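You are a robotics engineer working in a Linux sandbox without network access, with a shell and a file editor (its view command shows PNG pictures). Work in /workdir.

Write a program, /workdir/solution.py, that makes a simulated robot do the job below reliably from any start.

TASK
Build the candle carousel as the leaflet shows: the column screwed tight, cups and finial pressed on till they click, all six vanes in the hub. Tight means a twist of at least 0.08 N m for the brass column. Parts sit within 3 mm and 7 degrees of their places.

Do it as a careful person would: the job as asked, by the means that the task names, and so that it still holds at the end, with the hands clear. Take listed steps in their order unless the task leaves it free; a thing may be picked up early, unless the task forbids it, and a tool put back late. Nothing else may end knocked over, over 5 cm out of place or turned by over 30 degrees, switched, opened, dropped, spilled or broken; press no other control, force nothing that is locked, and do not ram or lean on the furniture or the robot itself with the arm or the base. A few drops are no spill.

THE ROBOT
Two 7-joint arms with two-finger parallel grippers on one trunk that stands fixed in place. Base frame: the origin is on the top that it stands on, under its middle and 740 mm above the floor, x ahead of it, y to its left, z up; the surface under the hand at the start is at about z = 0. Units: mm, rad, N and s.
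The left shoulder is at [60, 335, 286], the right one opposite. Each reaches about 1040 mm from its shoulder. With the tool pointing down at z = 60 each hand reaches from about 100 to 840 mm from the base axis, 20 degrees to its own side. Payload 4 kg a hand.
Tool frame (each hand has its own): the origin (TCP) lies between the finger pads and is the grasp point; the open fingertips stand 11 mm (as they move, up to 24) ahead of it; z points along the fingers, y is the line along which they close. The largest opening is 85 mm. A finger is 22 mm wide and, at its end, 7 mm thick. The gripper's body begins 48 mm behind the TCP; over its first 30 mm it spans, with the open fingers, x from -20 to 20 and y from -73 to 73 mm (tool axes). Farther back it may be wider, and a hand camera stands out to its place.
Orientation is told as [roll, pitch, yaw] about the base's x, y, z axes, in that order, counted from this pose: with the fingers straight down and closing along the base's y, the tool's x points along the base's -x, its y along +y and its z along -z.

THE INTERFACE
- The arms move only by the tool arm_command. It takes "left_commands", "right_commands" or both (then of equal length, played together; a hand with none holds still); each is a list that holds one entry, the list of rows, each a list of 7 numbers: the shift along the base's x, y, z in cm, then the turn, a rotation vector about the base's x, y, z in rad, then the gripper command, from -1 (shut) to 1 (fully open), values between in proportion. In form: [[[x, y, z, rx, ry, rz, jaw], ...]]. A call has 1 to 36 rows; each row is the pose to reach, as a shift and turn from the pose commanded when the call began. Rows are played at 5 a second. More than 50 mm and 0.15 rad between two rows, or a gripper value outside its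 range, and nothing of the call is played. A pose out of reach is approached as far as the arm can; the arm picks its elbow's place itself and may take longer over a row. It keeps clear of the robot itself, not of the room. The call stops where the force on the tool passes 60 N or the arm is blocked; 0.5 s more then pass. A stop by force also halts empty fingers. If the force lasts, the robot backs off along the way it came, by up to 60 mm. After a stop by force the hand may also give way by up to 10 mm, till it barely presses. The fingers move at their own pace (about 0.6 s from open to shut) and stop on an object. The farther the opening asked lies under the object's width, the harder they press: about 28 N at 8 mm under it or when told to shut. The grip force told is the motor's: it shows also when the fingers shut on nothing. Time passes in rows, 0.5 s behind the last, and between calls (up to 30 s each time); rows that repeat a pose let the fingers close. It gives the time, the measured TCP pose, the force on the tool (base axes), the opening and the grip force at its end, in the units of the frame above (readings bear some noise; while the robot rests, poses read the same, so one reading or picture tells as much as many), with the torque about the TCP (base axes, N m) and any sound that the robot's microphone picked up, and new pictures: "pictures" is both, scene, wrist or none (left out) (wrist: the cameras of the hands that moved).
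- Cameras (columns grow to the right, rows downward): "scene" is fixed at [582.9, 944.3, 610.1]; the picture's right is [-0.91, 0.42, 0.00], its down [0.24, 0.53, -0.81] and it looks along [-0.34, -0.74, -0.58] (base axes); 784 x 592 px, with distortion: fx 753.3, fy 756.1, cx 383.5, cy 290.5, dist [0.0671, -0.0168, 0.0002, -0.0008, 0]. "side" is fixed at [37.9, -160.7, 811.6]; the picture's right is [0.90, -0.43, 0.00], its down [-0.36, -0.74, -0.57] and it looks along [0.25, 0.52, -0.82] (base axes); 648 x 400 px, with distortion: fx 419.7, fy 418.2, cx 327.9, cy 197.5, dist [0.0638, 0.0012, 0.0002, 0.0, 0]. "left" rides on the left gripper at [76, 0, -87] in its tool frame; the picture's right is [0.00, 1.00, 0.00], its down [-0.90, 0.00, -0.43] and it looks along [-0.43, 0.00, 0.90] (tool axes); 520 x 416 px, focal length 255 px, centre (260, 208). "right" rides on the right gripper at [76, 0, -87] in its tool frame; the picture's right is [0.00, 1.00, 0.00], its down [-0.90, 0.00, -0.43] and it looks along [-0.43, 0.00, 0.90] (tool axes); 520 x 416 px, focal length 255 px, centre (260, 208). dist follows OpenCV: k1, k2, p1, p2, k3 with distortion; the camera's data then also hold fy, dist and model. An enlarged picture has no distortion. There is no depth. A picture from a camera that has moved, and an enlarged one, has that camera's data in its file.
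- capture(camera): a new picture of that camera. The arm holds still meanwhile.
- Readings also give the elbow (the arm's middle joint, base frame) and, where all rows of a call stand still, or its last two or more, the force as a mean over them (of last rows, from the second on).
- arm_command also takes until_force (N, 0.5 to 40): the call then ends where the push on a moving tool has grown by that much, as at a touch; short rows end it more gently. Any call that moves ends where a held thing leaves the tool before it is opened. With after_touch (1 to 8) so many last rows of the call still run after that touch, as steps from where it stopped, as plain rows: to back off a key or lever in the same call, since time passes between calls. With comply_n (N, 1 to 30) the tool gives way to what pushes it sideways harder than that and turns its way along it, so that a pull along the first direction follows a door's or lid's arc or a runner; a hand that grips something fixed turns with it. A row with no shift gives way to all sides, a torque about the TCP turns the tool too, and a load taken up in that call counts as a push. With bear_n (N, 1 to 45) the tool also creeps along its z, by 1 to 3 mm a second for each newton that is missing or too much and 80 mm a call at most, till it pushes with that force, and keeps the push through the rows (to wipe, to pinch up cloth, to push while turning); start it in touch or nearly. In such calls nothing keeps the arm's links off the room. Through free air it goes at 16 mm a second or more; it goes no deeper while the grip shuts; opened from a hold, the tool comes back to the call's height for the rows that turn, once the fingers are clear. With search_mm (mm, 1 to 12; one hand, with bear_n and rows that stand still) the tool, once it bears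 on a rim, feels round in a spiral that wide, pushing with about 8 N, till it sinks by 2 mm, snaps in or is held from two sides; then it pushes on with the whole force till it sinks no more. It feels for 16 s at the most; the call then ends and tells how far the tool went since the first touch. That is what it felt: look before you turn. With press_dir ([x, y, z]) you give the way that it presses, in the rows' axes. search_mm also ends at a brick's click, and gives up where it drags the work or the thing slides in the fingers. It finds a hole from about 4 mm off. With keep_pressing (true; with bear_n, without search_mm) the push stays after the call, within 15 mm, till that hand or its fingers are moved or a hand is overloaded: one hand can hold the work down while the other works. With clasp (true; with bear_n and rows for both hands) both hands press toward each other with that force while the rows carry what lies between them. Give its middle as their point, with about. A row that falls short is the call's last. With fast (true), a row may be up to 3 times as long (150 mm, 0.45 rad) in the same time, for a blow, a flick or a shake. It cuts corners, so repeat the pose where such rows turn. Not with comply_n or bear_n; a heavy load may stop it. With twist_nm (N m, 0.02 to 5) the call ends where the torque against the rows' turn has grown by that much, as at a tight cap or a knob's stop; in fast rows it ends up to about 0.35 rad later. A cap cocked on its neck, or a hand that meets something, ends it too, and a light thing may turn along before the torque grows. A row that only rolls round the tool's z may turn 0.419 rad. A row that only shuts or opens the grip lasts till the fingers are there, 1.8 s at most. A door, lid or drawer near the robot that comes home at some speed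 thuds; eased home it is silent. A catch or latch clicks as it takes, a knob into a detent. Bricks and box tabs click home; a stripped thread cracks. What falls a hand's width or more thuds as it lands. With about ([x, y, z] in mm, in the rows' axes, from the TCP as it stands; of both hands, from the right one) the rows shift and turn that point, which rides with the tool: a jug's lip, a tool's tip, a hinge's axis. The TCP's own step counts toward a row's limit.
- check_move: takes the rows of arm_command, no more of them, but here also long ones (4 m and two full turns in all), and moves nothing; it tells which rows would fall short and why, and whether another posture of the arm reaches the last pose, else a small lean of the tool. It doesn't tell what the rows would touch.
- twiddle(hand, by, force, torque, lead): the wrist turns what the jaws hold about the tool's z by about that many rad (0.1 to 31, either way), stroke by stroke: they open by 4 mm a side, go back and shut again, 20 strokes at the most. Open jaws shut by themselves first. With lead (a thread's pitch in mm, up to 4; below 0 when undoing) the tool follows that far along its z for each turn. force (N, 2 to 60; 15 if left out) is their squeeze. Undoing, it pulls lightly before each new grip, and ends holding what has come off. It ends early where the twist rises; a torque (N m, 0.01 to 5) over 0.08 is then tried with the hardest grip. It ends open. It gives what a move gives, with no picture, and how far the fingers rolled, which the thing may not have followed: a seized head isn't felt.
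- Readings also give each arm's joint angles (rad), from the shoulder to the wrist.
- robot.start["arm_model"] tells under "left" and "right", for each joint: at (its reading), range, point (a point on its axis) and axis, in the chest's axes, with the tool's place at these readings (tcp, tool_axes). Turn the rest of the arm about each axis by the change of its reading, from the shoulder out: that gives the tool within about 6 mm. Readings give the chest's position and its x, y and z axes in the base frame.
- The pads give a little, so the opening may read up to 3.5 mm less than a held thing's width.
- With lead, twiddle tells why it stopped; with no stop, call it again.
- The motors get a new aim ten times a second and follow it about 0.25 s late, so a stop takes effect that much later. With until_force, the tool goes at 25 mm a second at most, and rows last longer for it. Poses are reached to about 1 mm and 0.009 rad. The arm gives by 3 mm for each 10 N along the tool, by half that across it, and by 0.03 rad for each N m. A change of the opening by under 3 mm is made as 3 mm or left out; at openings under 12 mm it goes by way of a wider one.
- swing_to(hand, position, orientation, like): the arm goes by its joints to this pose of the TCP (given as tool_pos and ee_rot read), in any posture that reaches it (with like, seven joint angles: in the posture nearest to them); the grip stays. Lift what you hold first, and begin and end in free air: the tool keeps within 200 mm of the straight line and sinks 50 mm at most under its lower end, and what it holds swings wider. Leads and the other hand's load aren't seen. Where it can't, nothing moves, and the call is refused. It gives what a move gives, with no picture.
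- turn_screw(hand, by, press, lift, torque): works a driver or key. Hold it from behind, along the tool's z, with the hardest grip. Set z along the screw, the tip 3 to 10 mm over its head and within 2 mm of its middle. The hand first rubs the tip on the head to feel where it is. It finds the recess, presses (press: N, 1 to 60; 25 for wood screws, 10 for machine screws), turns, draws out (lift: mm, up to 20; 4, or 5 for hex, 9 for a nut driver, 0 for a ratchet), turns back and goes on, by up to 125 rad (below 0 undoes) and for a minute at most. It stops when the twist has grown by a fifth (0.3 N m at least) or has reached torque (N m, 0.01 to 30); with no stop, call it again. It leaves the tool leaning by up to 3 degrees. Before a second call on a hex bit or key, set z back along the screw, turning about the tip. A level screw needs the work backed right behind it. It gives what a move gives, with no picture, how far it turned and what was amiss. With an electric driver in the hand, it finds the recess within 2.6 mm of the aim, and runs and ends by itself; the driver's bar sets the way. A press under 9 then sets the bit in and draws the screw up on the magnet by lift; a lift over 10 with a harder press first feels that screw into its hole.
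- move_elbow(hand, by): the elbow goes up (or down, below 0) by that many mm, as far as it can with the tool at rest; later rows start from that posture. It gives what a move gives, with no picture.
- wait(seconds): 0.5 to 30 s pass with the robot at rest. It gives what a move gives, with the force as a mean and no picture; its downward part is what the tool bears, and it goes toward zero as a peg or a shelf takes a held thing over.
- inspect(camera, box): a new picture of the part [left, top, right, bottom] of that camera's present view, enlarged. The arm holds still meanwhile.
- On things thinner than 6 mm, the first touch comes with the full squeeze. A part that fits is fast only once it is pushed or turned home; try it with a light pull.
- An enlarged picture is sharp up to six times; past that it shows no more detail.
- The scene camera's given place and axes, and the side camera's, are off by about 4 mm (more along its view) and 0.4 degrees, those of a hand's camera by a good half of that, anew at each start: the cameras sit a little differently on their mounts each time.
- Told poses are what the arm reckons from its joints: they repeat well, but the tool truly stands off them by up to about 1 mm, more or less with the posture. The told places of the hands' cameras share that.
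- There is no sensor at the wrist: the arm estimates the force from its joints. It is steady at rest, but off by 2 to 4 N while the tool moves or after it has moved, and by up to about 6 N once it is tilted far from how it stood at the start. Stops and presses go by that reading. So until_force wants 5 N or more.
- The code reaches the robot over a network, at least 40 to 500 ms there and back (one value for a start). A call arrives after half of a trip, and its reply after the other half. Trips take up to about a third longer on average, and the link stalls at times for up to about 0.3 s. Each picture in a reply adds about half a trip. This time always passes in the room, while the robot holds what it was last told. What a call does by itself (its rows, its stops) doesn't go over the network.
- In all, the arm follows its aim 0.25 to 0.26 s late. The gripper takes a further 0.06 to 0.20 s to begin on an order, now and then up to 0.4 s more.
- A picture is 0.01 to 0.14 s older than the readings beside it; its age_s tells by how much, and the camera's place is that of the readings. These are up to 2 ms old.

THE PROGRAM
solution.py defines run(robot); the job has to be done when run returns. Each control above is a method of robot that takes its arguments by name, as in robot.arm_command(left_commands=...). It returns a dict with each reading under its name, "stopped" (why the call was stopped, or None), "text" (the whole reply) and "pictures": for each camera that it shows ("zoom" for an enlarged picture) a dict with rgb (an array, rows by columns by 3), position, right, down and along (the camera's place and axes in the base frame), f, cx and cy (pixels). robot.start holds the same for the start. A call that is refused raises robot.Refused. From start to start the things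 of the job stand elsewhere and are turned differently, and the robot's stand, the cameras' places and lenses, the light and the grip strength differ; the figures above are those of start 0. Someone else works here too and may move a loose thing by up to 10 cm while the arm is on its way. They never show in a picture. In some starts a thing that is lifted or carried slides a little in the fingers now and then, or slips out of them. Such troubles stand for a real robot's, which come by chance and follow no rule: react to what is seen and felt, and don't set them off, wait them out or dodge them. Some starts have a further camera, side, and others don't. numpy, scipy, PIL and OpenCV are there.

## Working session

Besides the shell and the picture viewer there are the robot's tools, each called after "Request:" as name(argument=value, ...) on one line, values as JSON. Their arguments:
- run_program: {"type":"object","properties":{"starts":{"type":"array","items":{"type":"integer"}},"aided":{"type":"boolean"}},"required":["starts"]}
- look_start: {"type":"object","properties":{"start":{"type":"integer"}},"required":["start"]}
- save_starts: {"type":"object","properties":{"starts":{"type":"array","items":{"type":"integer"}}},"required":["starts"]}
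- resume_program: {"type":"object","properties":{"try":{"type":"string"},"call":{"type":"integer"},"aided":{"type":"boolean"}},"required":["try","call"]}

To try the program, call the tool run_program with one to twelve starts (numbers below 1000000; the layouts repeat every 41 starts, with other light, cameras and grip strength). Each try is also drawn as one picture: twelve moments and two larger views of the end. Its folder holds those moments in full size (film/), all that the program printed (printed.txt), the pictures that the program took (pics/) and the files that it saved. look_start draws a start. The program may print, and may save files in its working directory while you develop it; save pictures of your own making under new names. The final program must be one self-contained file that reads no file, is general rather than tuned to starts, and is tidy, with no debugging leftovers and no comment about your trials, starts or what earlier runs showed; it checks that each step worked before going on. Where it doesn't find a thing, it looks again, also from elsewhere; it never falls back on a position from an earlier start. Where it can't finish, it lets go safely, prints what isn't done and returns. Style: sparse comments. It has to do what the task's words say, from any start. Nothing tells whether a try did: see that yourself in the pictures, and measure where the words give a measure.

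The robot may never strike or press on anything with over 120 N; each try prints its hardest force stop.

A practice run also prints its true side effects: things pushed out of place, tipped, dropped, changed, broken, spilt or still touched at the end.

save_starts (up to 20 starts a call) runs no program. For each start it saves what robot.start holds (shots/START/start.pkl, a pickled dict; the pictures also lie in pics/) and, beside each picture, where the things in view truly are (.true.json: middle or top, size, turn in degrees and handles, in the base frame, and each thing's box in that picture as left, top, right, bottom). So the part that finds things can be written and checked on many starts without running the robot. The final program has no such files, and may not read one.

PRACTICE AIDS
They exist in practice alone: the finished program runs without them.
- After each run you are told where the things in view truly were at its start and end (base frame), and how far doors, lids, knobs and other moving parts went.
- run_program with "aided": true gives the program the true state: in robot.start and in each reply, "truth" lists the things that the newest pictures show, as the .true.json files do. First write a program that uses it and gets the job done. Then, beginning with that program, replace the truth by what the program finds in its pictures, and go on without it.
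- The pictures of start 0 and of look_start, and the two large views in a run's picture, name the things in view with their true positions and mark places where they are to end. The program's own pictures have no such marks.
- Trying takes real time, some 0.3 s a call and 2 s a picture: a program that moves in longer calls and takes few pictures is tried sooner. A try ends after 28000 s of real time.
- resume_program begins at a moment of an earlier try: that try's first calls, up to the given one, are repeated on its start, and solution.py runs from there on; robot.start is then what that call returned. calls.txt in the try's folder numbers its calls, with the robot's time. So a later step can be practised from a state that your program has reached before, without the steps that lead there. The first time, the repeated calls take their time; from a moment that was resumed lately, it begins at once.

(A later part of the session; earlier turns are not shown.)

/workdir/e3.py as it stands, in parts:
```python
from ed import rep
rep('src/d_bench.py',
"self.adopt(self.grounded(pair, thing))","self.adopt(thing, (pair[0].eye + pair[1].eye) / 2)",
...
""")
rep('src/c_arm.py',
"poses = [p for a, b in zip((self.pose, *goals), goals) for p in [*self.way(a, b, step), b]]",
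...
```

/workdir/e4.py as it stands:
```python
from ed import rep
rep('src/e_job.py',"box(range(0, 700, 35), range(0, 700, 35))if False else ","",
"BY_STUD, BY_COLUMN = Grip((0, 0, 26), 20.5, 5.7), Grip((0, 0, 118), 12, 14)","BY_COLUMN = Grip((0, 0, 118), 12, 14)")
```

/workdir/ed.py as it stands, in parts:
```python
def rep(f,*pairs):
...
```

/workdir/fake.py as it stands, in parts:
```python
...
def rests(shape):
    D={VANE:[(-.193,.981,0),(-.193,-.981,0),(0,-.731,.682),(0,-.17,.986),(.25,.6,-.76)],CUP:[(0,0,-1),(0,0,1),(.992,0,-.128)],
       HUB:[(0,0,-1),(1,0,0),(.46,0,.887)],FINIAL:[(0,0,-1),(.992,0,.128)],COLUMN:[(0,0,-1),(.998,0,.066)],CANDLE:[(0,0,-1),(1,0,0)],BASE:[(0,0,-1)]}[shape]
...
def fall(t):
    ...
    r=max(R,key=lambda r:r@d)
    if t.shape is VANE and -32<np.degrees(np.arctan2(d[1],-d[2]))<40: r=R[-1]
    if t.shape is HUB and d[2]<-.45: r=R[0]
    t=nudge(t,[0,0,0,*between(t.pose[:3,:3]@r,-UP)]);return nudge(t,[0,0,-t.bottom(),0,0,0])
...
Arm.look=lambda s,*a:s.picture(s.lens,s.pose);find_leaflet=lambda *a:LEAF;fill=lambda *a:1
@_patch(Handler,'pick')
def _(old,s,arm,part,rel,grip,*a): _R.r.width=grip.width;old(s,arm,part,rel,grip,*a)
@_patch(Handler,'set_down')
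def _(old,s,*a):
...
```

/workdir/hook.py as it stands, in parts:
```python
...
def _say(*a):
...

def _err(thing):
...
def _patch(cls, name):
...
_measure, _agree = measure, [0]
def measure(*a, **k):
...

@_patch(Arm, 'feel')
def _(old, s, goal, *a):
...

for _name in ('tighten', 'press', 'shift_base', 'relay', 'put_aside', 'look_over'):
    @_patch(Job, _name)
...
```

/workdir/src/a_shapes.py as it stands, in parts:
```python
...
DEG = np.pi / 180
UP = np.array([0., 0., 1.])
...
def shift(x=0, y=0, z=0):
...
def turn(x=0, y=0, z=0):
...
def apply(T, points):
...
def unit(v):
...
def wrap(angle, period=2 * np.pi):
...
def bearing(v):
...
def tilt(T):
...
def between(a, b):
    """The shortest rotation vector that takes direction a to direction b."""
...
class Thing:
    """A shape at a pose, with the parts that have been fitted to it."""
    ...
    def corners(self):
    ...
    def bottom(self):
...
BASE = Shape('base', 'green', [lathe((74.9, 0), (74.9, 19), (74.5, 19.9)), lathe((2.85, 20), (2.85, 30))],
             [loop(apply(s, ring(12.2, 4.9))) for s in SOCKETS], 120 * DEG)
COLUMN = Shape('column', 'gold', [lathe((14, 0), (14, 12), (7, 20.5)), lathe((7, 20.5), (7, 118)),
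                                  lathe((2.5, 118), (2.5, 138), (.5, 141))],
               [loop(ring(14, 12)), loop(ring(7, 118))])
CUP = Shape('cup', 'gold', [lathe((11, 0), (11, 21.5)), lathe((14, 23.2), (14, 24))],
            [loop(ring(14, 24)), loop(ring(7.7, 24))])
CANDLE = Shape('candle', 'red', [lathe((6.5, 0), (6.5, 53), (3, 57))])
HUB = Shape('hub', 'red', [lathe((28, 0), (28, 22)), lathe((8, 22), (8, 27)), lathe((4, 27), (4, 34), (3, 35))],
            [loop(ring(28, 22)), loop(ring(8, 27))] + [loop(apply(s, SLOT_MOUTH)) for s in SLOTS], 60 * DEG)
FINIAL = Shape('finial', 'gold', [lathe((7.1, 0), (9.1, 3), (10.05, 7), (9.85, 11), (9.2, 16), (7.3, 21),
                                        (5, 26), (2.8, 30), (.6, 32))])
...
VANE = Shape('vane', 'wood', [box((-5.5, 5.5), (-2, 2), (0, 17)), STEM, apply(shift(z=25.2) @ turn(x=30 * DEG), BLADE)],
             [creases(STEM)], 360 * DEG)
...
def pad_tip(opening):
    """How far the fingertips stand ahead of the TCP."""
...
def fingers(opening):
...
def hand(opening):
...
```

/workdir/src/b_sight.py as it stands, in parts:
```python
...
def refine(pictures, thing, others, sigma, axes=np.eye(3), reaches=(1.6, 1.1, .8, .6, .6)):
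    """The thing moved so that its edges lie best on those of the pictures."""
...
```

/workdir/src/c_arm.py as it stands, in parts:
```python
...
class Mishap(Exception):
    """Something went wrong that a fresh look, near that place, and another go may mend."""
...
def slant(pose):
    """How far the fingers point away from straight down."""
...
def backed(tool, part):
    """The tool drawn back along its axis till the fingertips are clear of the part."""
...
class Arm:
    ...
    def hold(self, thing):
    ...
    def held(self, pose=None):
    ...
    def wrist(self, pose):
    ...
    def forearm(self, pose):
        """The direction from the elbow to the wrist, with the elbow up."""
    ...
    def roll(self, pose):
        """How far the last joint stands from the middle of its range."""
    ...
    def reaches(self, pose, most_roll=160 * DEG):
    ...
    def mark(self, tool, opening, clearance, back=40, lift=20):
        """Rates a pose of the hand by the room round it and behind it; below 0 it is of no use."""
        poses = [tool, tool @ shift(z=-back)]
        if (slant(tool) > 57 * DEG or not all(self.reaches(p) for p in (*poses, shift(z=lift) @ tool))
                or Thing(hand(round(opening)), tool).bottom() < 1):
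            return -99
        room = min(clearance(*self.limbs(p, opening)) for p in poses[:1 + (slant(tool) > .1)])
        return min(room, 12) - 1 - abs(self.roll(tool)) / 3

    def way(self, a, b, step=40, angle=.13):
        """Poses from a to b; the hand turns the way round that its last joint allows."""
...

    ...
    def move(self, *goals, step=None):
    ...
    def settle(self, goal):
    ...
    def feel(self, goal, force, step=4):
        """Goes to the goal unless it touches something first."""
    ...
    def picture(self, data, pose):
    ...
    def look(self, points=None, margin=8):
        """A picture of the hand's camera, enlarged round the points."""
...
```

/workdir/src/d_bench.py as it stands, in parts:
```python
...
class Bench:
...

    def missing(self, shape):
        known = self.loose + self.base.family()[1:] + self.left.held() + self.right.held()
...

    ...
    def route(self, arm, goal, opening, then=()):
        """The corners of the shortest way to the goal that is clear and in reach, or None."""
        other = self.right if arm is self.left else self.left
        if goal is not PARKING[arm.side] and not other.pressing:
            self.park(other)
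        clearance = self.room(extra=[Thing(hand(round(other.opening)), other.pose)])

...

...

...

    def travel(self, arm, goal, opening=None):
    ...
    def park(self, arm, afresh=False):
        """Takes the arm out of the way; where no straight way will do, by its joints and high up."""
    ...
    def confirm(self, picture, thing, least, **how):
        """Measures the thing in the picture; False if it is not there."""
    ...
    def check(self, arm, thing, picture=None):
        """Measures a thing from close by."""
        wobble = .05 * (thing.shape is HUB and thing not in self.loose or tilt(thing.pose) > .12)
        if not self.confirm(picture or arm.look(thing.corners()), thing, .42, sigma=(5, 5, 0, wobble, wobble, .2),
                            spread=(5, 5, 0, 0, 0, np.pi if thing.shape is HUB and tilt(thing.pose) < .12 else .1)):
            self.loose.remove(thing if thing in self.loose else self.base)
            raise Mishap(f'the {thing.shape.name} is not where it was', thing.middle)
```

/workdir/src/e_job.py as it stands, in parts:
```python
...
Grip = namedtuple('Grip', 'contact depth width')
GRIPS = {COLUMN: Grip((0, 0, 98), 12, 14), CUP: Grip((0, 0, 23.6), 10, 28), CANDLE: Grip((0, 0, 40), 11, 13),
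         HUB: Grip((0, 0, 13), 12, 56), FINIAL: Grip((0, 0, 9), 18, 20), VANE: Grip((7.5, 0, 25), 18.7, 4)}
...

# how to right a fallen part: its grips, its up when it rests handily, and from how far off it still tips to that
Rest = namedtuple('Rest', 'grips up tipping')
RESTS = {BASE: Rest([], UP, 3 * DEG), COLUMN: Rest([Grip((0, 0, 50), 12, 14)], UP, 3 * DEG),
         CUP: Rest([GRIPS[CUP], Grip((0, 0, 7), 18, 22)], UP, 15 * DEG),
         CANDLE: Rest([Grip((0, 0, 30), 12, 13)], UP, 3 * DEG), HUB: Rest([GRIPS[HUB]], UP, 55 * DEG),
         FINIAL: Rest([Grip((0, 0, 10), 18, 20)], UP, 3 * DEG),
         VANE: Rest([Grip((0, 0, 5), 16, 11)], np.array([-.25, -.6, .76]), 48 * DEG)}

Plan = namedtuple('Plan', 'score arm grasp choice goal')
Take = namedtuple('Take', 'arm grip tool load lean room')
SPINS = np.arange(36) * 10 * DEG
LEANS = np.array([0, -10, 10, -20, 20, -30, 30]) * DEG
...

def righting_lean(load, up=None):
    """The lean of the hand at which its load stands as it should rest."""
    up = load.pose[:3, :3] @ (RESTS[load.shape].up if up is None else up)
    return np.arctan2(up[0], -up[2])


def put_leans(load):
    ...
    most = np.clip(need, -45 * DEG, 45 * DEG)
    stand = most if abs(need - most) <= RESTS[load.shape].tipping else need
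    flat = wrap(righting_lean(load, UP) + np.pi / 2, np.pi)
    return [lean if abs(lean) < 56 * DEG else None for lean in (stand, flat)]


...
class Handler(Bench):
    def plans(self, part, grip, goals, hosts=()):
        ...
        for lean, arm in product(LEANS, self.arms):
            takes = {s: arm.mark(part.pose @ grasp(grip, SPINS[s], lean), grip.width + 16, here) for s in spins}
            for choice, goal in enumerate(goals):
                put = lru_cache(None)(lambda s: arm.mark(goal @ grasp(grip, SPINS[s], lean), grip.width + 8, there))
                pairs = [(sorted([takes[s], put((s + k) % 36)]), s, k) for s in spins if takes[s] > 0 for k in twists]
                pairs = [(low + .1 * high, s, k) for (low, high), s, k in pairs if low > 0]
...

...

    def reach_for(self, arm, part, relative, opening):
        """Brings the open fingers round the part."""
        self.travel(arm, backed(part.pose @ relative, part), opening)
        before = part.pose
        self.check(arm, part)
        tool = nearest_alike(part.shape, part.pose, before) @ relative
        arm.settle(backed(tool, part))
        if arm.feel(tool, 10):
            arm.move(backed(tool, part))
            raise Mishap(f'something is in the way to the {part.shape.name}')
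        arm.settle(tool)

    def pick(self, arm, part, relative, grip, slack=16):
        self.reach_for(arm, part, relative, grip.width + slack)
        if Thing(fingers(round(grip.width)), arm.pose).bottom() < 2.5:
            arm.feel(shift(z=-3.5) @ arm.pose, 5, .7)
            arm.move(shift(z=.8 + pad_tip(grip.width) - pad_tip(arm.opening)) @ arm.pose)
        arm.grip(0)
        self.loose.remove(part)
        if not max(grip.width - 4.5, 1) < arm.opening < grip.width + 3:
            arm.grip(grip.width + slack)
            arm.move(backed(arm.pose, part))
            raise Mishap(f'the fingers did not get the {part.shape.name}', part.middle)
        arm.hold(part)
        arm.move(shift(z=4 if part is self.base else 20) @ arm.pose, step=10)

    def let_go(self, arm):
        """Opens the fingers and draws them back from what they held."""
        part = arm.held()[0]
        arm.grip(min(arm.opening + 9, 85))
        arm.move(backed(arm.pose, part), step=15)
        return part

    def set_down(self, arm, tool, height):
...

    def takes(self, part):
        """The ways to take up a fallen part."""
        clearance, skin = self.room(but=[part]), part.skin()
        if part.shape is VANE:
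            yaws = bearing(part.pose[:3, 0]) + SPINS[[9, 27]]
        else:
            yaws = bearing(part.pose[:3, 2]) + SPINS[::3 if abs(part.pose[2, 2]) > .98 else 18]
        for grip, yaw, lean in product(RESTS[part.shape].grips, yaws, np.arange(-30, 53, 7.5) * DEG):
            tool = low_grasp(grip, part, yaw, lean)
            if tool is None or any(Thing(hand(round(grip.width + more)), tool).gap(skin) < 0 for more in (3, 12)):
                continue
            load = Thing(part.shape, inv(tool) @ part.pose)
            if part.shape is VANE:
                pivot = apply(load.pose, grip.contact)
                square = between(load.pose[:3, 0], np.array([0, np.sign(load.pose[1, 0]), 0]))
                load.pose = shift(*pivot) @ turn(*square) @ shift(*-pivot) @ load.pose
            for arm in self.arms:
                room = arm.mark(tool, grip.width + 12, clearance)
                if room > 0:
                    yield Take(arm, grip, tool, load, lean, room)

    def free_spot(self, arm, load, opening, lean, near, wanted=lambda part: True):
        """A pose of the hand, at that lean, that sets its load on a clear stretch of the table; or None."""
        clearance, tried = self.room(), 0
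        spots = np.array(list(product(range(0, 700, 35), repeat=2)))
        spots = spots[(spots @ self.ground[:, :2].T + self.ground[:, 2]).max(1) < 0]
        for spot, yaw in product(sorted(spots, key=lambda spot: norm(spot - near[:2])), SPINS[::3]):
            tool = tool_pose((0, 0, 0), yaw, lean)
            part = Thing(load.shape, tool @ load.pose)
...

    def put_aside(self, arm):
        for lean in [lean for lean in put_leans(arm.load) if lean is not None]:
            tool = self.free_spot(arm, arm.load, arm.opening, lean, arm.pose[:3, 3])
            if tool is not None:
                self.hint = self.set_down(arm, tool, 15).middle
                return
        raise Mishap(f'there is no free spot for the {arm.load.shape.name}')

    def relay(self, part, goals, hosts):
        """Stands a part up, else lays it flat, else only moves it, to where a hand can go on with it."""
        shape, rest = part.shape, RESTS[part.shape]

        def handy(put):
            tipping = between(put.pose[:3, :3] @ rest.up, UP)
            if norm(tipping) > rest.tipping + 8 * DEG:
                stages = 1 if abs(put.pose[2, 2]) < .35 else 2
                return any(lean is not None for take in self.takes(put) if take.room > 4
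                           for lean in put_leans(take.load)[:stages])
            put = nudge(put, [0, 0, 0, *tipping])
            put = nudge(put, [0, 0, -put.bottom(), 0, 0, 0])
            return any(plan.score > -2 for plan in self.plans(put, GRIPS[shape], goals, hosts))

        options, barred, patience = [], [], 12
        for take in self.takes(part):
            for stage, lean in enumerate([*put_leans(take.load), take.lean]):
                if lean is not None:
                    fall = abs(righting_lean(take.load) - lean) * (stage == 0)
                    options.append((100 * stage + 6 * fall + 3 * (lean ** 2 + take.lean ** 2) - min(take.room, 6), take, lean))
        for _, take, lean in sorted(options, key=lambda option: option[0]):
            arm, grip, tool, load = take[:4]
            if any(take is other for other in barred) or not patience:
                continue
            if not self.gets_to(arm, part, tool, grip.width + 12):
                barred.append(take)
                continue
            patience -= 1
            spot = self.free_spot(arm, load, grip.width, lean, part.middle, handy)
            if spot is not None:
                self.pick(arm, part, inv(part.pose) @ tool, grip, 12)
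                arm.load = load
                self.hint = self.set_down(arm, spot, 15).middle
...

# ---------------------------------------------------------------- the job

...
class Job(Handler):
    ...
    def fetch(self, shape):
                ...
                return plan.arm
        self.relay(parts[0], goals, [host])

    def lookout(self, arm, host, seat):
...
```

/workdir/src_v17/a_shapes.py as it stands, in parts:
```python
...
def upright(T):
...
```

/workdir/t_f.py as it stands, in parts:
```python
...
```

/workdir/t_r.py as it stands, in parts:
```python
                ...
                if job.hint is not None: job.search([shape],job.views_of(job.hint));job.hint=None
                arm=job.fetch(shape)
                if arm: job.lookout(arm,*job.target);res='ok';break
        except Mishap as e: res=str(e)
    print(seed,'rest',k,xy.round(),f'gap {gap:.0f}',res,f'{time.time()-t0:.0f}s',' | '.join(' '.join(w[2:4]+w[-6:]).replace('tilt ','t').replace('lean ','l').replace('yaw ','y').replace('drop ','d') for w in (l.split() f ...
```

```bash
cd /workdir
sed -i 's/\.pressing/.staying/g' src/*.py; python - <<'E'
from ed import rep
rep('src/c_arm.py','''        if (slant(tool) > 57 * DEG or not all(self.reaches(p) for p in (*poses, shift(z=lift) @ tool))
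                or Thing(hand(round(opening)), tool).bottom() < 1):
            return -99
''','''        if not all(map(self.reaches, (*poses, shift(z=lift) @ tool))) or Thing(hand(round(opening)), tool).bottom() < 1:
            return -99
''','''    def way(self, a, b,''','''    def strain(self, pose):
        """How far the arm is from the middle of its ranges."""
        bend = np.arccos(self.forearm(pose) @ pose[:3, 2])
        return (self.roll(pose) / 2.5) ** 2 + ((norm(self.wrist(pose)) - 490) / 200) ** 2 + (bend - .9) ** 2

    def way(self, a, b,''')
rep('src/d_bench.py','''        other = self.right if arm is self.left else self.left
''','''        other = self.other(arm)
''','''extra=[Thing(hand(round(other.opening)), other.pose)])''','''extra=[Thing(hand(round(other.opening)), other.pose), *other.held()])''',
'''    def missing(self, shape):''','''    def other(self, arm):
        return self.right if arm is self.left else self.left

    def missing(self, shape):''',
'''        wobble = .05 * (thing.shape is HUB and thing not in self.loose or tilt(thing.pose) > .12)
        if not self.confirm(picture or arm.look(thing.corners()), thing, .42, sigma=(5, 5, 0, wobble, wobble, .2),
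                            spread=(5, 5, 0, 0, 0, np.pi if thing.shape is HUB and tilt(thing.pose) < .12 else .1)):
''','''        picture = picture or arm.look(thing.corners())
        wobble = .05 * (thing.shape is HUB and thing not in self.loose)
        how = dict(spread=(5, 5, 0, 0, 0, np.pi if thing.shape is HUB else .1), sigma=(5, 5, 0, wobble, wobble, .2))
        if thing in self.loose and tilt(thing.pose) > .12:
            how = dict(spread=(5, 5, 0, 0, 0, .1), sigma=(4, 4, .7, .03, .03, .1), axes=picture.axes)
        if not self.confirm(picture, thing, .38, **how):
''')
s=open('src/e_job.py').read()
a=s.index('    def reach_for(self');b=s.index('    def let_go(self')
s=s[:a]+'''    def reach_for(self, arm, part, relative, opening):
        """Brings the open fingers round the part."""
        self.travel(arm, backed(part.pose @ relative, part), opening)
        before = part.pose
        self.check(arm, part)
        self.close_in(arm, part, nearest_alike(part.shape, part.pose, before) @ relative)

    def close_in(self, arm, part, tool):
        arm.settle(backed(tool, part))
        if arm.feel(tool, 10):
            arm.move(backed(tool, part))
            raise Mishap(f'something is in the way to the {part.shape.name}', part.middle)
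        arm.settle(tool)

    def seize(self, arm, part, width):
        opening = arm.asked
        arm.grip(0)
        if not (1 if part.shape is VANE else width - 4.5) < arm.opening < width + 3:
            arm.grip(opening)
            arm.move(backed(arm.pose, part))
            raise Mishap(f'the fingers did not get the {part.shape.name}', part.middle)
        arm.hold(part)

    def pick(self, arm, part, relative, grip, slack=16):
        self.reach_for(arm, part, relative, grip.width + slack)
        if Thing(fingers(round(grip.width)), arm.pose).bottom() < 2.5:
            arm.feel(shift(z=-3.5) @ arm.pose, 5, .7)
            arm.move(shift(z=.8 + pad_tip(grip.width) - pad_tip(arm.opening)) @ arm.pose)
        self.loose.remove(part)
        self.seize(arm, part, grip.width)
        arm.move(shift(z=4 if part is self.base else 20) @ arm.pose, step=10)

'''+s[b:]
a=s.index('    def takes(self, part):');b=s.index('    def free_spot(self')
s=s[:a]+'''    def takes(self, part):
        """The ways to take up a fallen part."""
        clearance, skin = self.room(but=[part]), part.skin()
        for grip, lean in product(FALLEN_GRIPS[part.shape], np.arange(-45, 53, 7.5) * DEG):
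            if part.shape is VANE:
                yaws = bearing(part.pose[:3, 0]) + SPINS[[9, 27] if grip is BY_TAB else [0, 18]]
            else:
                yaws = bearing(part.pose[:3, 2]) + SPINS[::3 if abs(part.pose[2, 2]) > .98 else 18]
            for yaw in yaws:
                tool = low_grasp(grip, part, yaw, lean)
                if tool is None or any(Thing(hand(round(grip.width + more)), tool).gap(skin) < 0 for more in (3, 12)):
                    continue
                load = Thing(part.shape, inv(tool) @ part.pose)
                if part.shape is VANE:
                    # Shutting the fingers turns the vane's faces flat against them.
                    pivot, normal = apply(load.pose, grip.contact), load.pose[:3, 0 if grip is BY_TAB else 2]
                    square = between(normal, np.array([0, np.sign(normal[1]), 0]))
                    load.pose = shift(*pivot) @ turn(*square * (norm(square) < .5)) @ shift(*-pivot) @ load.pose
                for arm in self.arms:
                    room = arm.mark(tool, grip.width + 12, clearance)
                    if room > -1:
                        yield Take(arm, grip, tool, load, lean, room)

    def take_up(self, part, take):
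        self.pick(take.arm, part, inv(part.pose) @ take.tool, take.grip, 12)
        take.arm.load = take.load

'''+s[b:]
a=s.index('    def put_aside(self');b=s.index('# ---------------------------------------------------------------- the job')
s=s[:a]+'''    def put_aside(self, arm):
        leans = [] if arm.load.shape is VANE else [lean for lean in put_leans(arm.load) if lean is not None]
        for lean in *leans, 0:
            tool = self.free_spot(arm, arm.load, arm.opening, lean, self.base.middle + (130, 200, 0))
            if tool is not None:
                self.hint = self.set_down(arm, tool, 15).middle
                return
        raise Mishap(f'there is no free spot for the {arm.load.shape.name}')

    def relay(self, part, goals, hosts):
        """Stands a round part up, else lays it flat, else only moves it, to where a hand can go on with it."""
        def handy(put):
            if tilt(put.pose) > TIPPING[part.shape] + 8 * DEG:
                stages = 1 if abs(put.pose[2, 2]) < .35 else 2
                return any(lean is not None for take in self.takes(put) for lean in put_leans(take.load)[:stages])
            put = Thing(part.shape, shift(*put.pose[:2, 3]))
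            return any(plan.score > -2 for plan in self.plans(put, GRIPS[part.shape], goals, hosts))

        options, barred, patience = [], [], 12
        for take in self.takes(part):
            for stage, lean in enumerate([*put_leans(take.load), take.lean]):
                if lean is not None:
                    fall = abs(righting_lean(take.load) - lean) * (stage == 0)
                    cost = 100 * stage + 6 * fall + 3 * (lean ** 2 + take.lean ** 2) - min(take.room, 6)
                    options.append((cost, take, lean))
        for _, take, lean in sorted(options, key=lambda option: option[0]):
            if any(take is other for other in barred) or not patience:
                continue
            if not self.gets_to(take.arm, part, take.tool, take.grip.width + 12):
                barred.append(take)
                continue
            patience -= 1
            spot = self.free_spot(take.arm, take.load, take.grip.width, lean, part.middle, handy)
            if spot is not None:
                self.take_up(part, take)
                self.hint = self.set_down(take.arm, spot, 15).middle
                return True

    # ------------------------------------------------------------ from hand to hand

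    def rescue(self, vane):
        """Takes up a fallen vane, if it can be so that the other hand gets at its stem; tells with which arm."""
        def cost(take):
            handy = take.grip in FALLEN_GRIPS[VANE][:3] and abs(take.load.pose[1, :3]).max() > .999
            angle = np.arccos(-take.load.pose[2, 2])
            return 20 * (not handy) + 6 * abs(angle - 1.65) + 3 * take.lean ** 2 - min(take.room, 5)

        for take in sorted(self.takes(vane), key=cost)[:40]:
            if self.gets_to(take.arm, vane, take.tool, take.grip.width + 12):
                self.take_up(vane, take)
                return take.arm

    def meetings(self, giver, goals, hosts):
        """Poses for the hand with the vane, each with the other hand's grasp and the goal that it then reaches."""
        taker, grip, options = self.other(giver), GRIPS[VANE], []
        clearance, there = self.room(), self.room(but=hosts)
        giving = Thing(hand(round(giver.opening + 9)), np.eye(4))
        for spin, lean in product((0, np.pi), LEANS[:5]):
            relative = grasp(grip, spin, lean)
            second = giver.load.pose @ relative
            gap = min(giving.gap(Thing(hand(18), second @ shift(z=-back)).skin()) for back in (0, 20))
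            choices = [k for k, goal in enumerate(goals) if taker.mark(goal @ relative, 12, there) > 0]
            if gap < 1.5 or not choices:
                continue
            level = turn(*between(unit(UP + second[:3, 2]), -UP))
            for x, y, z, yaw in product((250, 320, 390), (80, 160, 240), (220, 290, 360), SPINS[::2]):
                tool = shift(x, y, z) @ turn(z=yaw) @ level
                if giver.reaches(tool) and taker.reaches(tool @ second):
                    cost = giver.strain(tool) + taker.strain(tool @ second) + z / 200 + abs(lean) - min(gap, 6) / 3
                    options.append((cost, tool, relative, choices[0]))
        for _, tool, relative, choice in sorted(options, key=lambda option: option[0]):
            vane = giver.held(tool)[0]
            if (clearance(vane) > 15 and giver.mark(tool, 24, clearance, 60) > 9
                    and taker.mark(vane.pose @ relative, 20, clearance, 60) > 9):
                yield tool, relative, choice

    def hand_over(self, giver, goals, hosts):
        """Passes the vane to the other hand, which takes it as the hub needs it; tells the goal chosen."""
        taker = self.other(giver)
        self.park(taker)
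        for tool, relative, choice in islice(self.meetings(giver, goals, hosts), 0, 40, 4):
            giver.staying = True
            try:
                if not self.route(giver, tool, giver.opening):
                    continue
                self.travel(giver, tool)
                vane = giver.held()[0]
                if not self.gets_to(taker, vane, vane.pose @ relative, 18):
                    continue
                self.travel(taker, backed(vane.pose @ relative, vane), 18)
                own, facing = (arm.look(vane.corners()) for arm in (giver, taker))
                own.cover.pop()
                facing.cover += own.cover
                vane = refine([own, facing], vane, (), (2, 2, 2, .1, .1, .1), reaches=(3, 3, 2, 2, 1.4, 1))
                vane.pose, agrees = measure(facing, vane, (), (3, 3, 0, 0, 0, 0), (2, 2, .5, .02, .02, .02), facing.axes)
                if agrees < .35:
                    break
                self.close_in(taker, vane, vane.pose @ relative)
                self.seize(taker, vane, 5)
                self.let_go(giver)
                return choice
            finally:
                giver.staying = False
        raise Mishap('the hands could not pass the vane on')


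'''+s[b:]
a=s.index('# how to right a fallen part');b=s.index('Plan = namedtuple')
s=s[:a]+'''BY_TAB = Grip((0, 0, 3.5), 17.5, 11)
FALLEN_GRIPS = {COLUMN: [Grip((0, 0, 50), 12, 14)], CUP: [GRIPS[CUP], Grip((0, 0, 7), 18, 22)],
                CANDLE: [Grip((0, 0, 30), 12, 13)], HUB: [GRIPS[HUB]], FINIAL: [Grip((0, 0, 10), 18, 20)],
                VANE: [BY_TAB, Grip((35, 0, 24.5), 14, 15), Grip((35, 0, 24.5), 19, 15),
                       Grip((17, 0, 24.5), 16, 15), Grip((52, 0, 25), 14, 20), Grip((62, 0, 25), 14, 35)]}
# from how far off upright a part still tips onto its foot
TIPPING = {BASE: 3 * DEG, COLUMN: 3 * DEG, CUP: 15 * DEG, CANDLE: 3 * DEG, HUB: 55 * DEG, FINIAL: 3 * DEG}

'''+s[b:]
open('src/e_job.py','w').write(s)
rep('src/e_job.py','''def righting_lean(load, up=None):
    """The lean of the hand at which its load stands as it should rest."""
    up = load.pose[:3, :3] @ (RESTS[load.shape].up if up is None else up)
    return np.arctan2(up[0], -up[2])
''','''def righting_lean(load):
    """The lean of the hand at which its load stands upright."""
    return np.arctan2(load.pose[0, 2], -load.pose[2, 2])
''','RESTS[load.shape].tipping else','TIPPING[load.shape] else','wrap(righting_lean(load, UP) + np.pi / 2, np.pi)','wrap(need + np.pi / 2, np.pi)',
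'''            takes = {s: arm.mark(part.pose @ grasp(grip, SPINS[s], lean), grip.width + 16, here) for s in spins}
''','''            tools = {s: part.pose @ grasp(grip, SPINS[s], lean) for s in spins}
            takes = {s: arm.mark(tool, grip.width + 16, here) for s, tool in tools.items() if slant(tool) < 45 * DEG}
''','for s in spins if takes[s] > 0 for k in twists]','for s in takes if takes[s] > 0 for k in twists]',
'''        self.relay(parts[0], goals, [host])
''','''        for part in sorted(parts, key=lambda part: -tilt(part.pose)):
            if shape is VANE and (giver := self.rescue(part)):
                self.target = seats[self.hand_over(giver, goals, [host])]
                return self.other(giver)
            if shape is not VANE and self.relay(part, goals, [host]):
                return None
        raise Mishap(f'no hand can take the {shape.name}')
''')
rep('hook.py',"'put_aside', 'look_over'):","'put_aside', 'look_over', 'rescue', 'hand_over'):",
'''@_patch(Arm, 'feel')''','''@_patch(Handler, 'seize')
def _(old, s, arm, part, width):
    o = s.other(arm)
    if o.load: _say('  MEET', f'{_agree[0]:.2f}', arm.pose[:3, 3], f'slants {slant(o.pose) / DEG:.0f} {slant(arm.pose) / DEG:.0f}', 'shifted', part.middle - o.held()[0].middle, _err(part))
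    old(s, arm, part, width)


@_patch(Arm, 'feel')''')
rep('fake.py','''(0,-.731,.682),(0,-.17,.986),(.25,.6,-.76)]''','''(0,-.731,.682),(0,-.17,.986)]''',
'''    if t.shape is VANE and -32<np.degrees(np.arctan2(d[1],-d[2]))<40: r=R[-1]
''','','''@_patch(Handler,'pick')
def _(old,s,arm,part,rel,grip,*a): _R.r.width=grip.width;old(s,arm,part,rel,grip,*a)
''','''refine=lambda p,t,*a,**k:t;measure=lambda p,t,*a:(t.pose,1)
@_patch(Handler,'seize')
def _(old,s,arm,part,w): _R.r.width=w;old(s,arm,part,w)
''')
rep('t_r.py',"if 'PICK' in l or 'PUT' in l)),flush","if 'PICK' in l or 'PUT' in l)),*[l.split('MEET')[1][5:45] for l in _LOG if 'MEET' in l],flush",
'''                arm=job.fetch(shape)
''','''                try: arm=job.fetch(shape)
                except Mishap as e:
                    if 'pass' not in str(e): raise
                    job.put_aside([a for a in job.arms if a.load][0]);continue
''')
E
export OMP_NUM_THREADS=1; (timeout 500 python t_r.py VANE 0 15 > tmp/f0.txt 2>&1 &  timeout 500 python t_r.py VANE 15 30 > tmp/f1.txt 2>&1; wait); grep -hv heard tmp/f0.txt tmp/f1.txt | cut -c1-200
```

```text
0 rest 2 [223.  89.] gap 5 no hand can take the vane 0s 
1 rest 2 [202. 185.] gap 17 ok 3s PICK left t133 l37 y46  [404.8 119.2 305.3] slants 48 48 shifte
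2 rest 1 [216. 113.] gap 3 ok 3s PICK left t90 l0 y137  [209.3 141.5 231.2] slants 45 45 shifte
3 rest 0 [197.  82.] gap 3 ok 3s PICK left t90 l0 y-33  [378.9 196.7 231.2] slants 45 45 shifte
4 rest 3 [270. 144.] gap 7 ok 2s PICK right t170 l22 y-52  [381.  297.1 364.6] slants 78 78 shifte
5 rest 3 [226. 130.] gap 12 ok 3s PICK left t170 l22 y-161  [201.6 134.6 219.5] slants 71 71 shifte
6 rest 2 [187. 207.] gap 16 ok 3s PICK left t133 l37 y139  [404.8 119.2 305.3] slants 48 48 shifte
7 rest 2 [161.   8.] gap 12 ok 2s PICK right t133 l30 y-82  [390.5 285.8 234.1] slants 52 52 shifte
8 rest 1 [197.  83.] gap 2 ok 2s PICK left t90 l0 y152  [401.1 116.7 301.2] slants 45 45 shifte
9 rest 3 [120. 163.] gap 12 ok 2s PICK right t170 l52 y-117  [293.8 263.9 231.7] slants 59 59 shifte
10 rest 3 [252. 183.] gap 13 ok 3s PICK left t170 l52 y-148  [206.2 136.1 231.7] slants 59 59 shifte
11 rest 0 [ 89. 234.] gap 5 no hand can take the vane 0s 
12 rest 1 [225. 165.] gap 21 ok 2s PICK right t90 l0 y-117  [290.7 178.5 231.2] slants 45 45 shifte
13 rest 3 [202.  95.] gap 2 ok 2s PICK right t170 l7 y-145  [359.6 253.6 243.4] slants 82 82 shifte
14 rest 3 [197. 246.] gap 21 ok 2s PICK right t170 l15 y25  [329.  297.4 295.5] slants 84 84 shifte
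15 rest 2 [248. 105.] gap 10 ok 2s PICK right t133 l22 y-59  [292.  183.3 232.9] slants 55 55 shifte
16 rest 2 [248. 144.] gap 20 ok 4s PICK left t133 l15 y64  [206.1 136.  231.7] slants 59 59 shifte
17 rest 3 [224. 148.] gap 18 ok 3s PICK left t170 l30 y-158  [405.9  27.9 365.2] slants 70 70 shifte
18 rest 1 [173.  37.] gap 13 ok 2s PICK right t90 l15 y-151  [421.6 263.8 224.8] slants 45 45 shifte
19 rest 1 [262. 145.] gap 15 ok 3s PICK left t90 l0 y25  [210.6 178.9 225.3] slants 47 47 shifte
20 rest 1 [107.  -3.] gap 10 ok 3s PICK right t90 l0 y-101  [390.3 285.1 232.4] slants 45 45 shifte
21 rest 3 [ 77. 137.] gap 21 ok 3s PICK left t170 l45 y174  [406.3  30.8 370.4] slants 63 63 shifte
22 rest 1 [255. 185.] gap 6 ok 4s PICK left t90 l0 y31  [209.3 141.5 231.2] slants 45 45 shifte
23 rest 2 [116. 214.] gap 2 ok 2s PICK right t133 l0 y-88  [405.4 291.2 230.1] slants 65 65 shifte
24 rest 1 [164. 219.] gap 21 ok 3s PICK right t90 l0 y1  [415.5 275.5 225.3] slants 47 47 shifte
25 rest 0 [239. 131.] gap 4 ok 2s PICK right t90 l0 y-32  [271.1 196.  221.9] slants 46 46 shifte
26 rest 1 [173. 189.] gap 1 ok 2s PICK right t90 l0 y-89  [289.4 141.1 225.3] slants 47 47 shifte
27 rest 2 [117. 204.] gap 12 ok 2s PICK left t133 l37 y108  [404.8 119.2 305.3] slants 48 48 shifte
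28 rest 3 [249. 164.] gap 21 ok 3s PICK right t170 l45 y48  [297.  269.6 226.9] slants 72 72 shifte
29 rest 0 [255. 175.] gap 21 ok 3s PICK left t90 l0 y-151  [205.4 163.4 231.2] slants 45 45 shifte
```

```bash
cd /workdir; ls; wc -l src/*
```

```text
build.py
dev.py
e1.py
e2.py
e3.py
e4.py
e5.py
ed.py
fake.py
geo.py
hook.py
lib0.py
mont.py
pics
replay.py
runs
shots
solution.py
src
src_v17
start0
t1.py
t10.py
t11.py
t2.py
t3.py
t4.py
t5.py
t6.py
t7.py
t8.py
t9.py
t_base.py
t_c.py
t_f.py
t_g.py
t_hand.py
t_log.py
t_r.py
t_s.py
t_shapes.py
t_v.py
tmp
  265 src/a_shapes.py
  328 src/b_sight.py
  194 src/c_arm.py
  272 src/d_bench.py
  627 src/e_job.py
 1686 total
```

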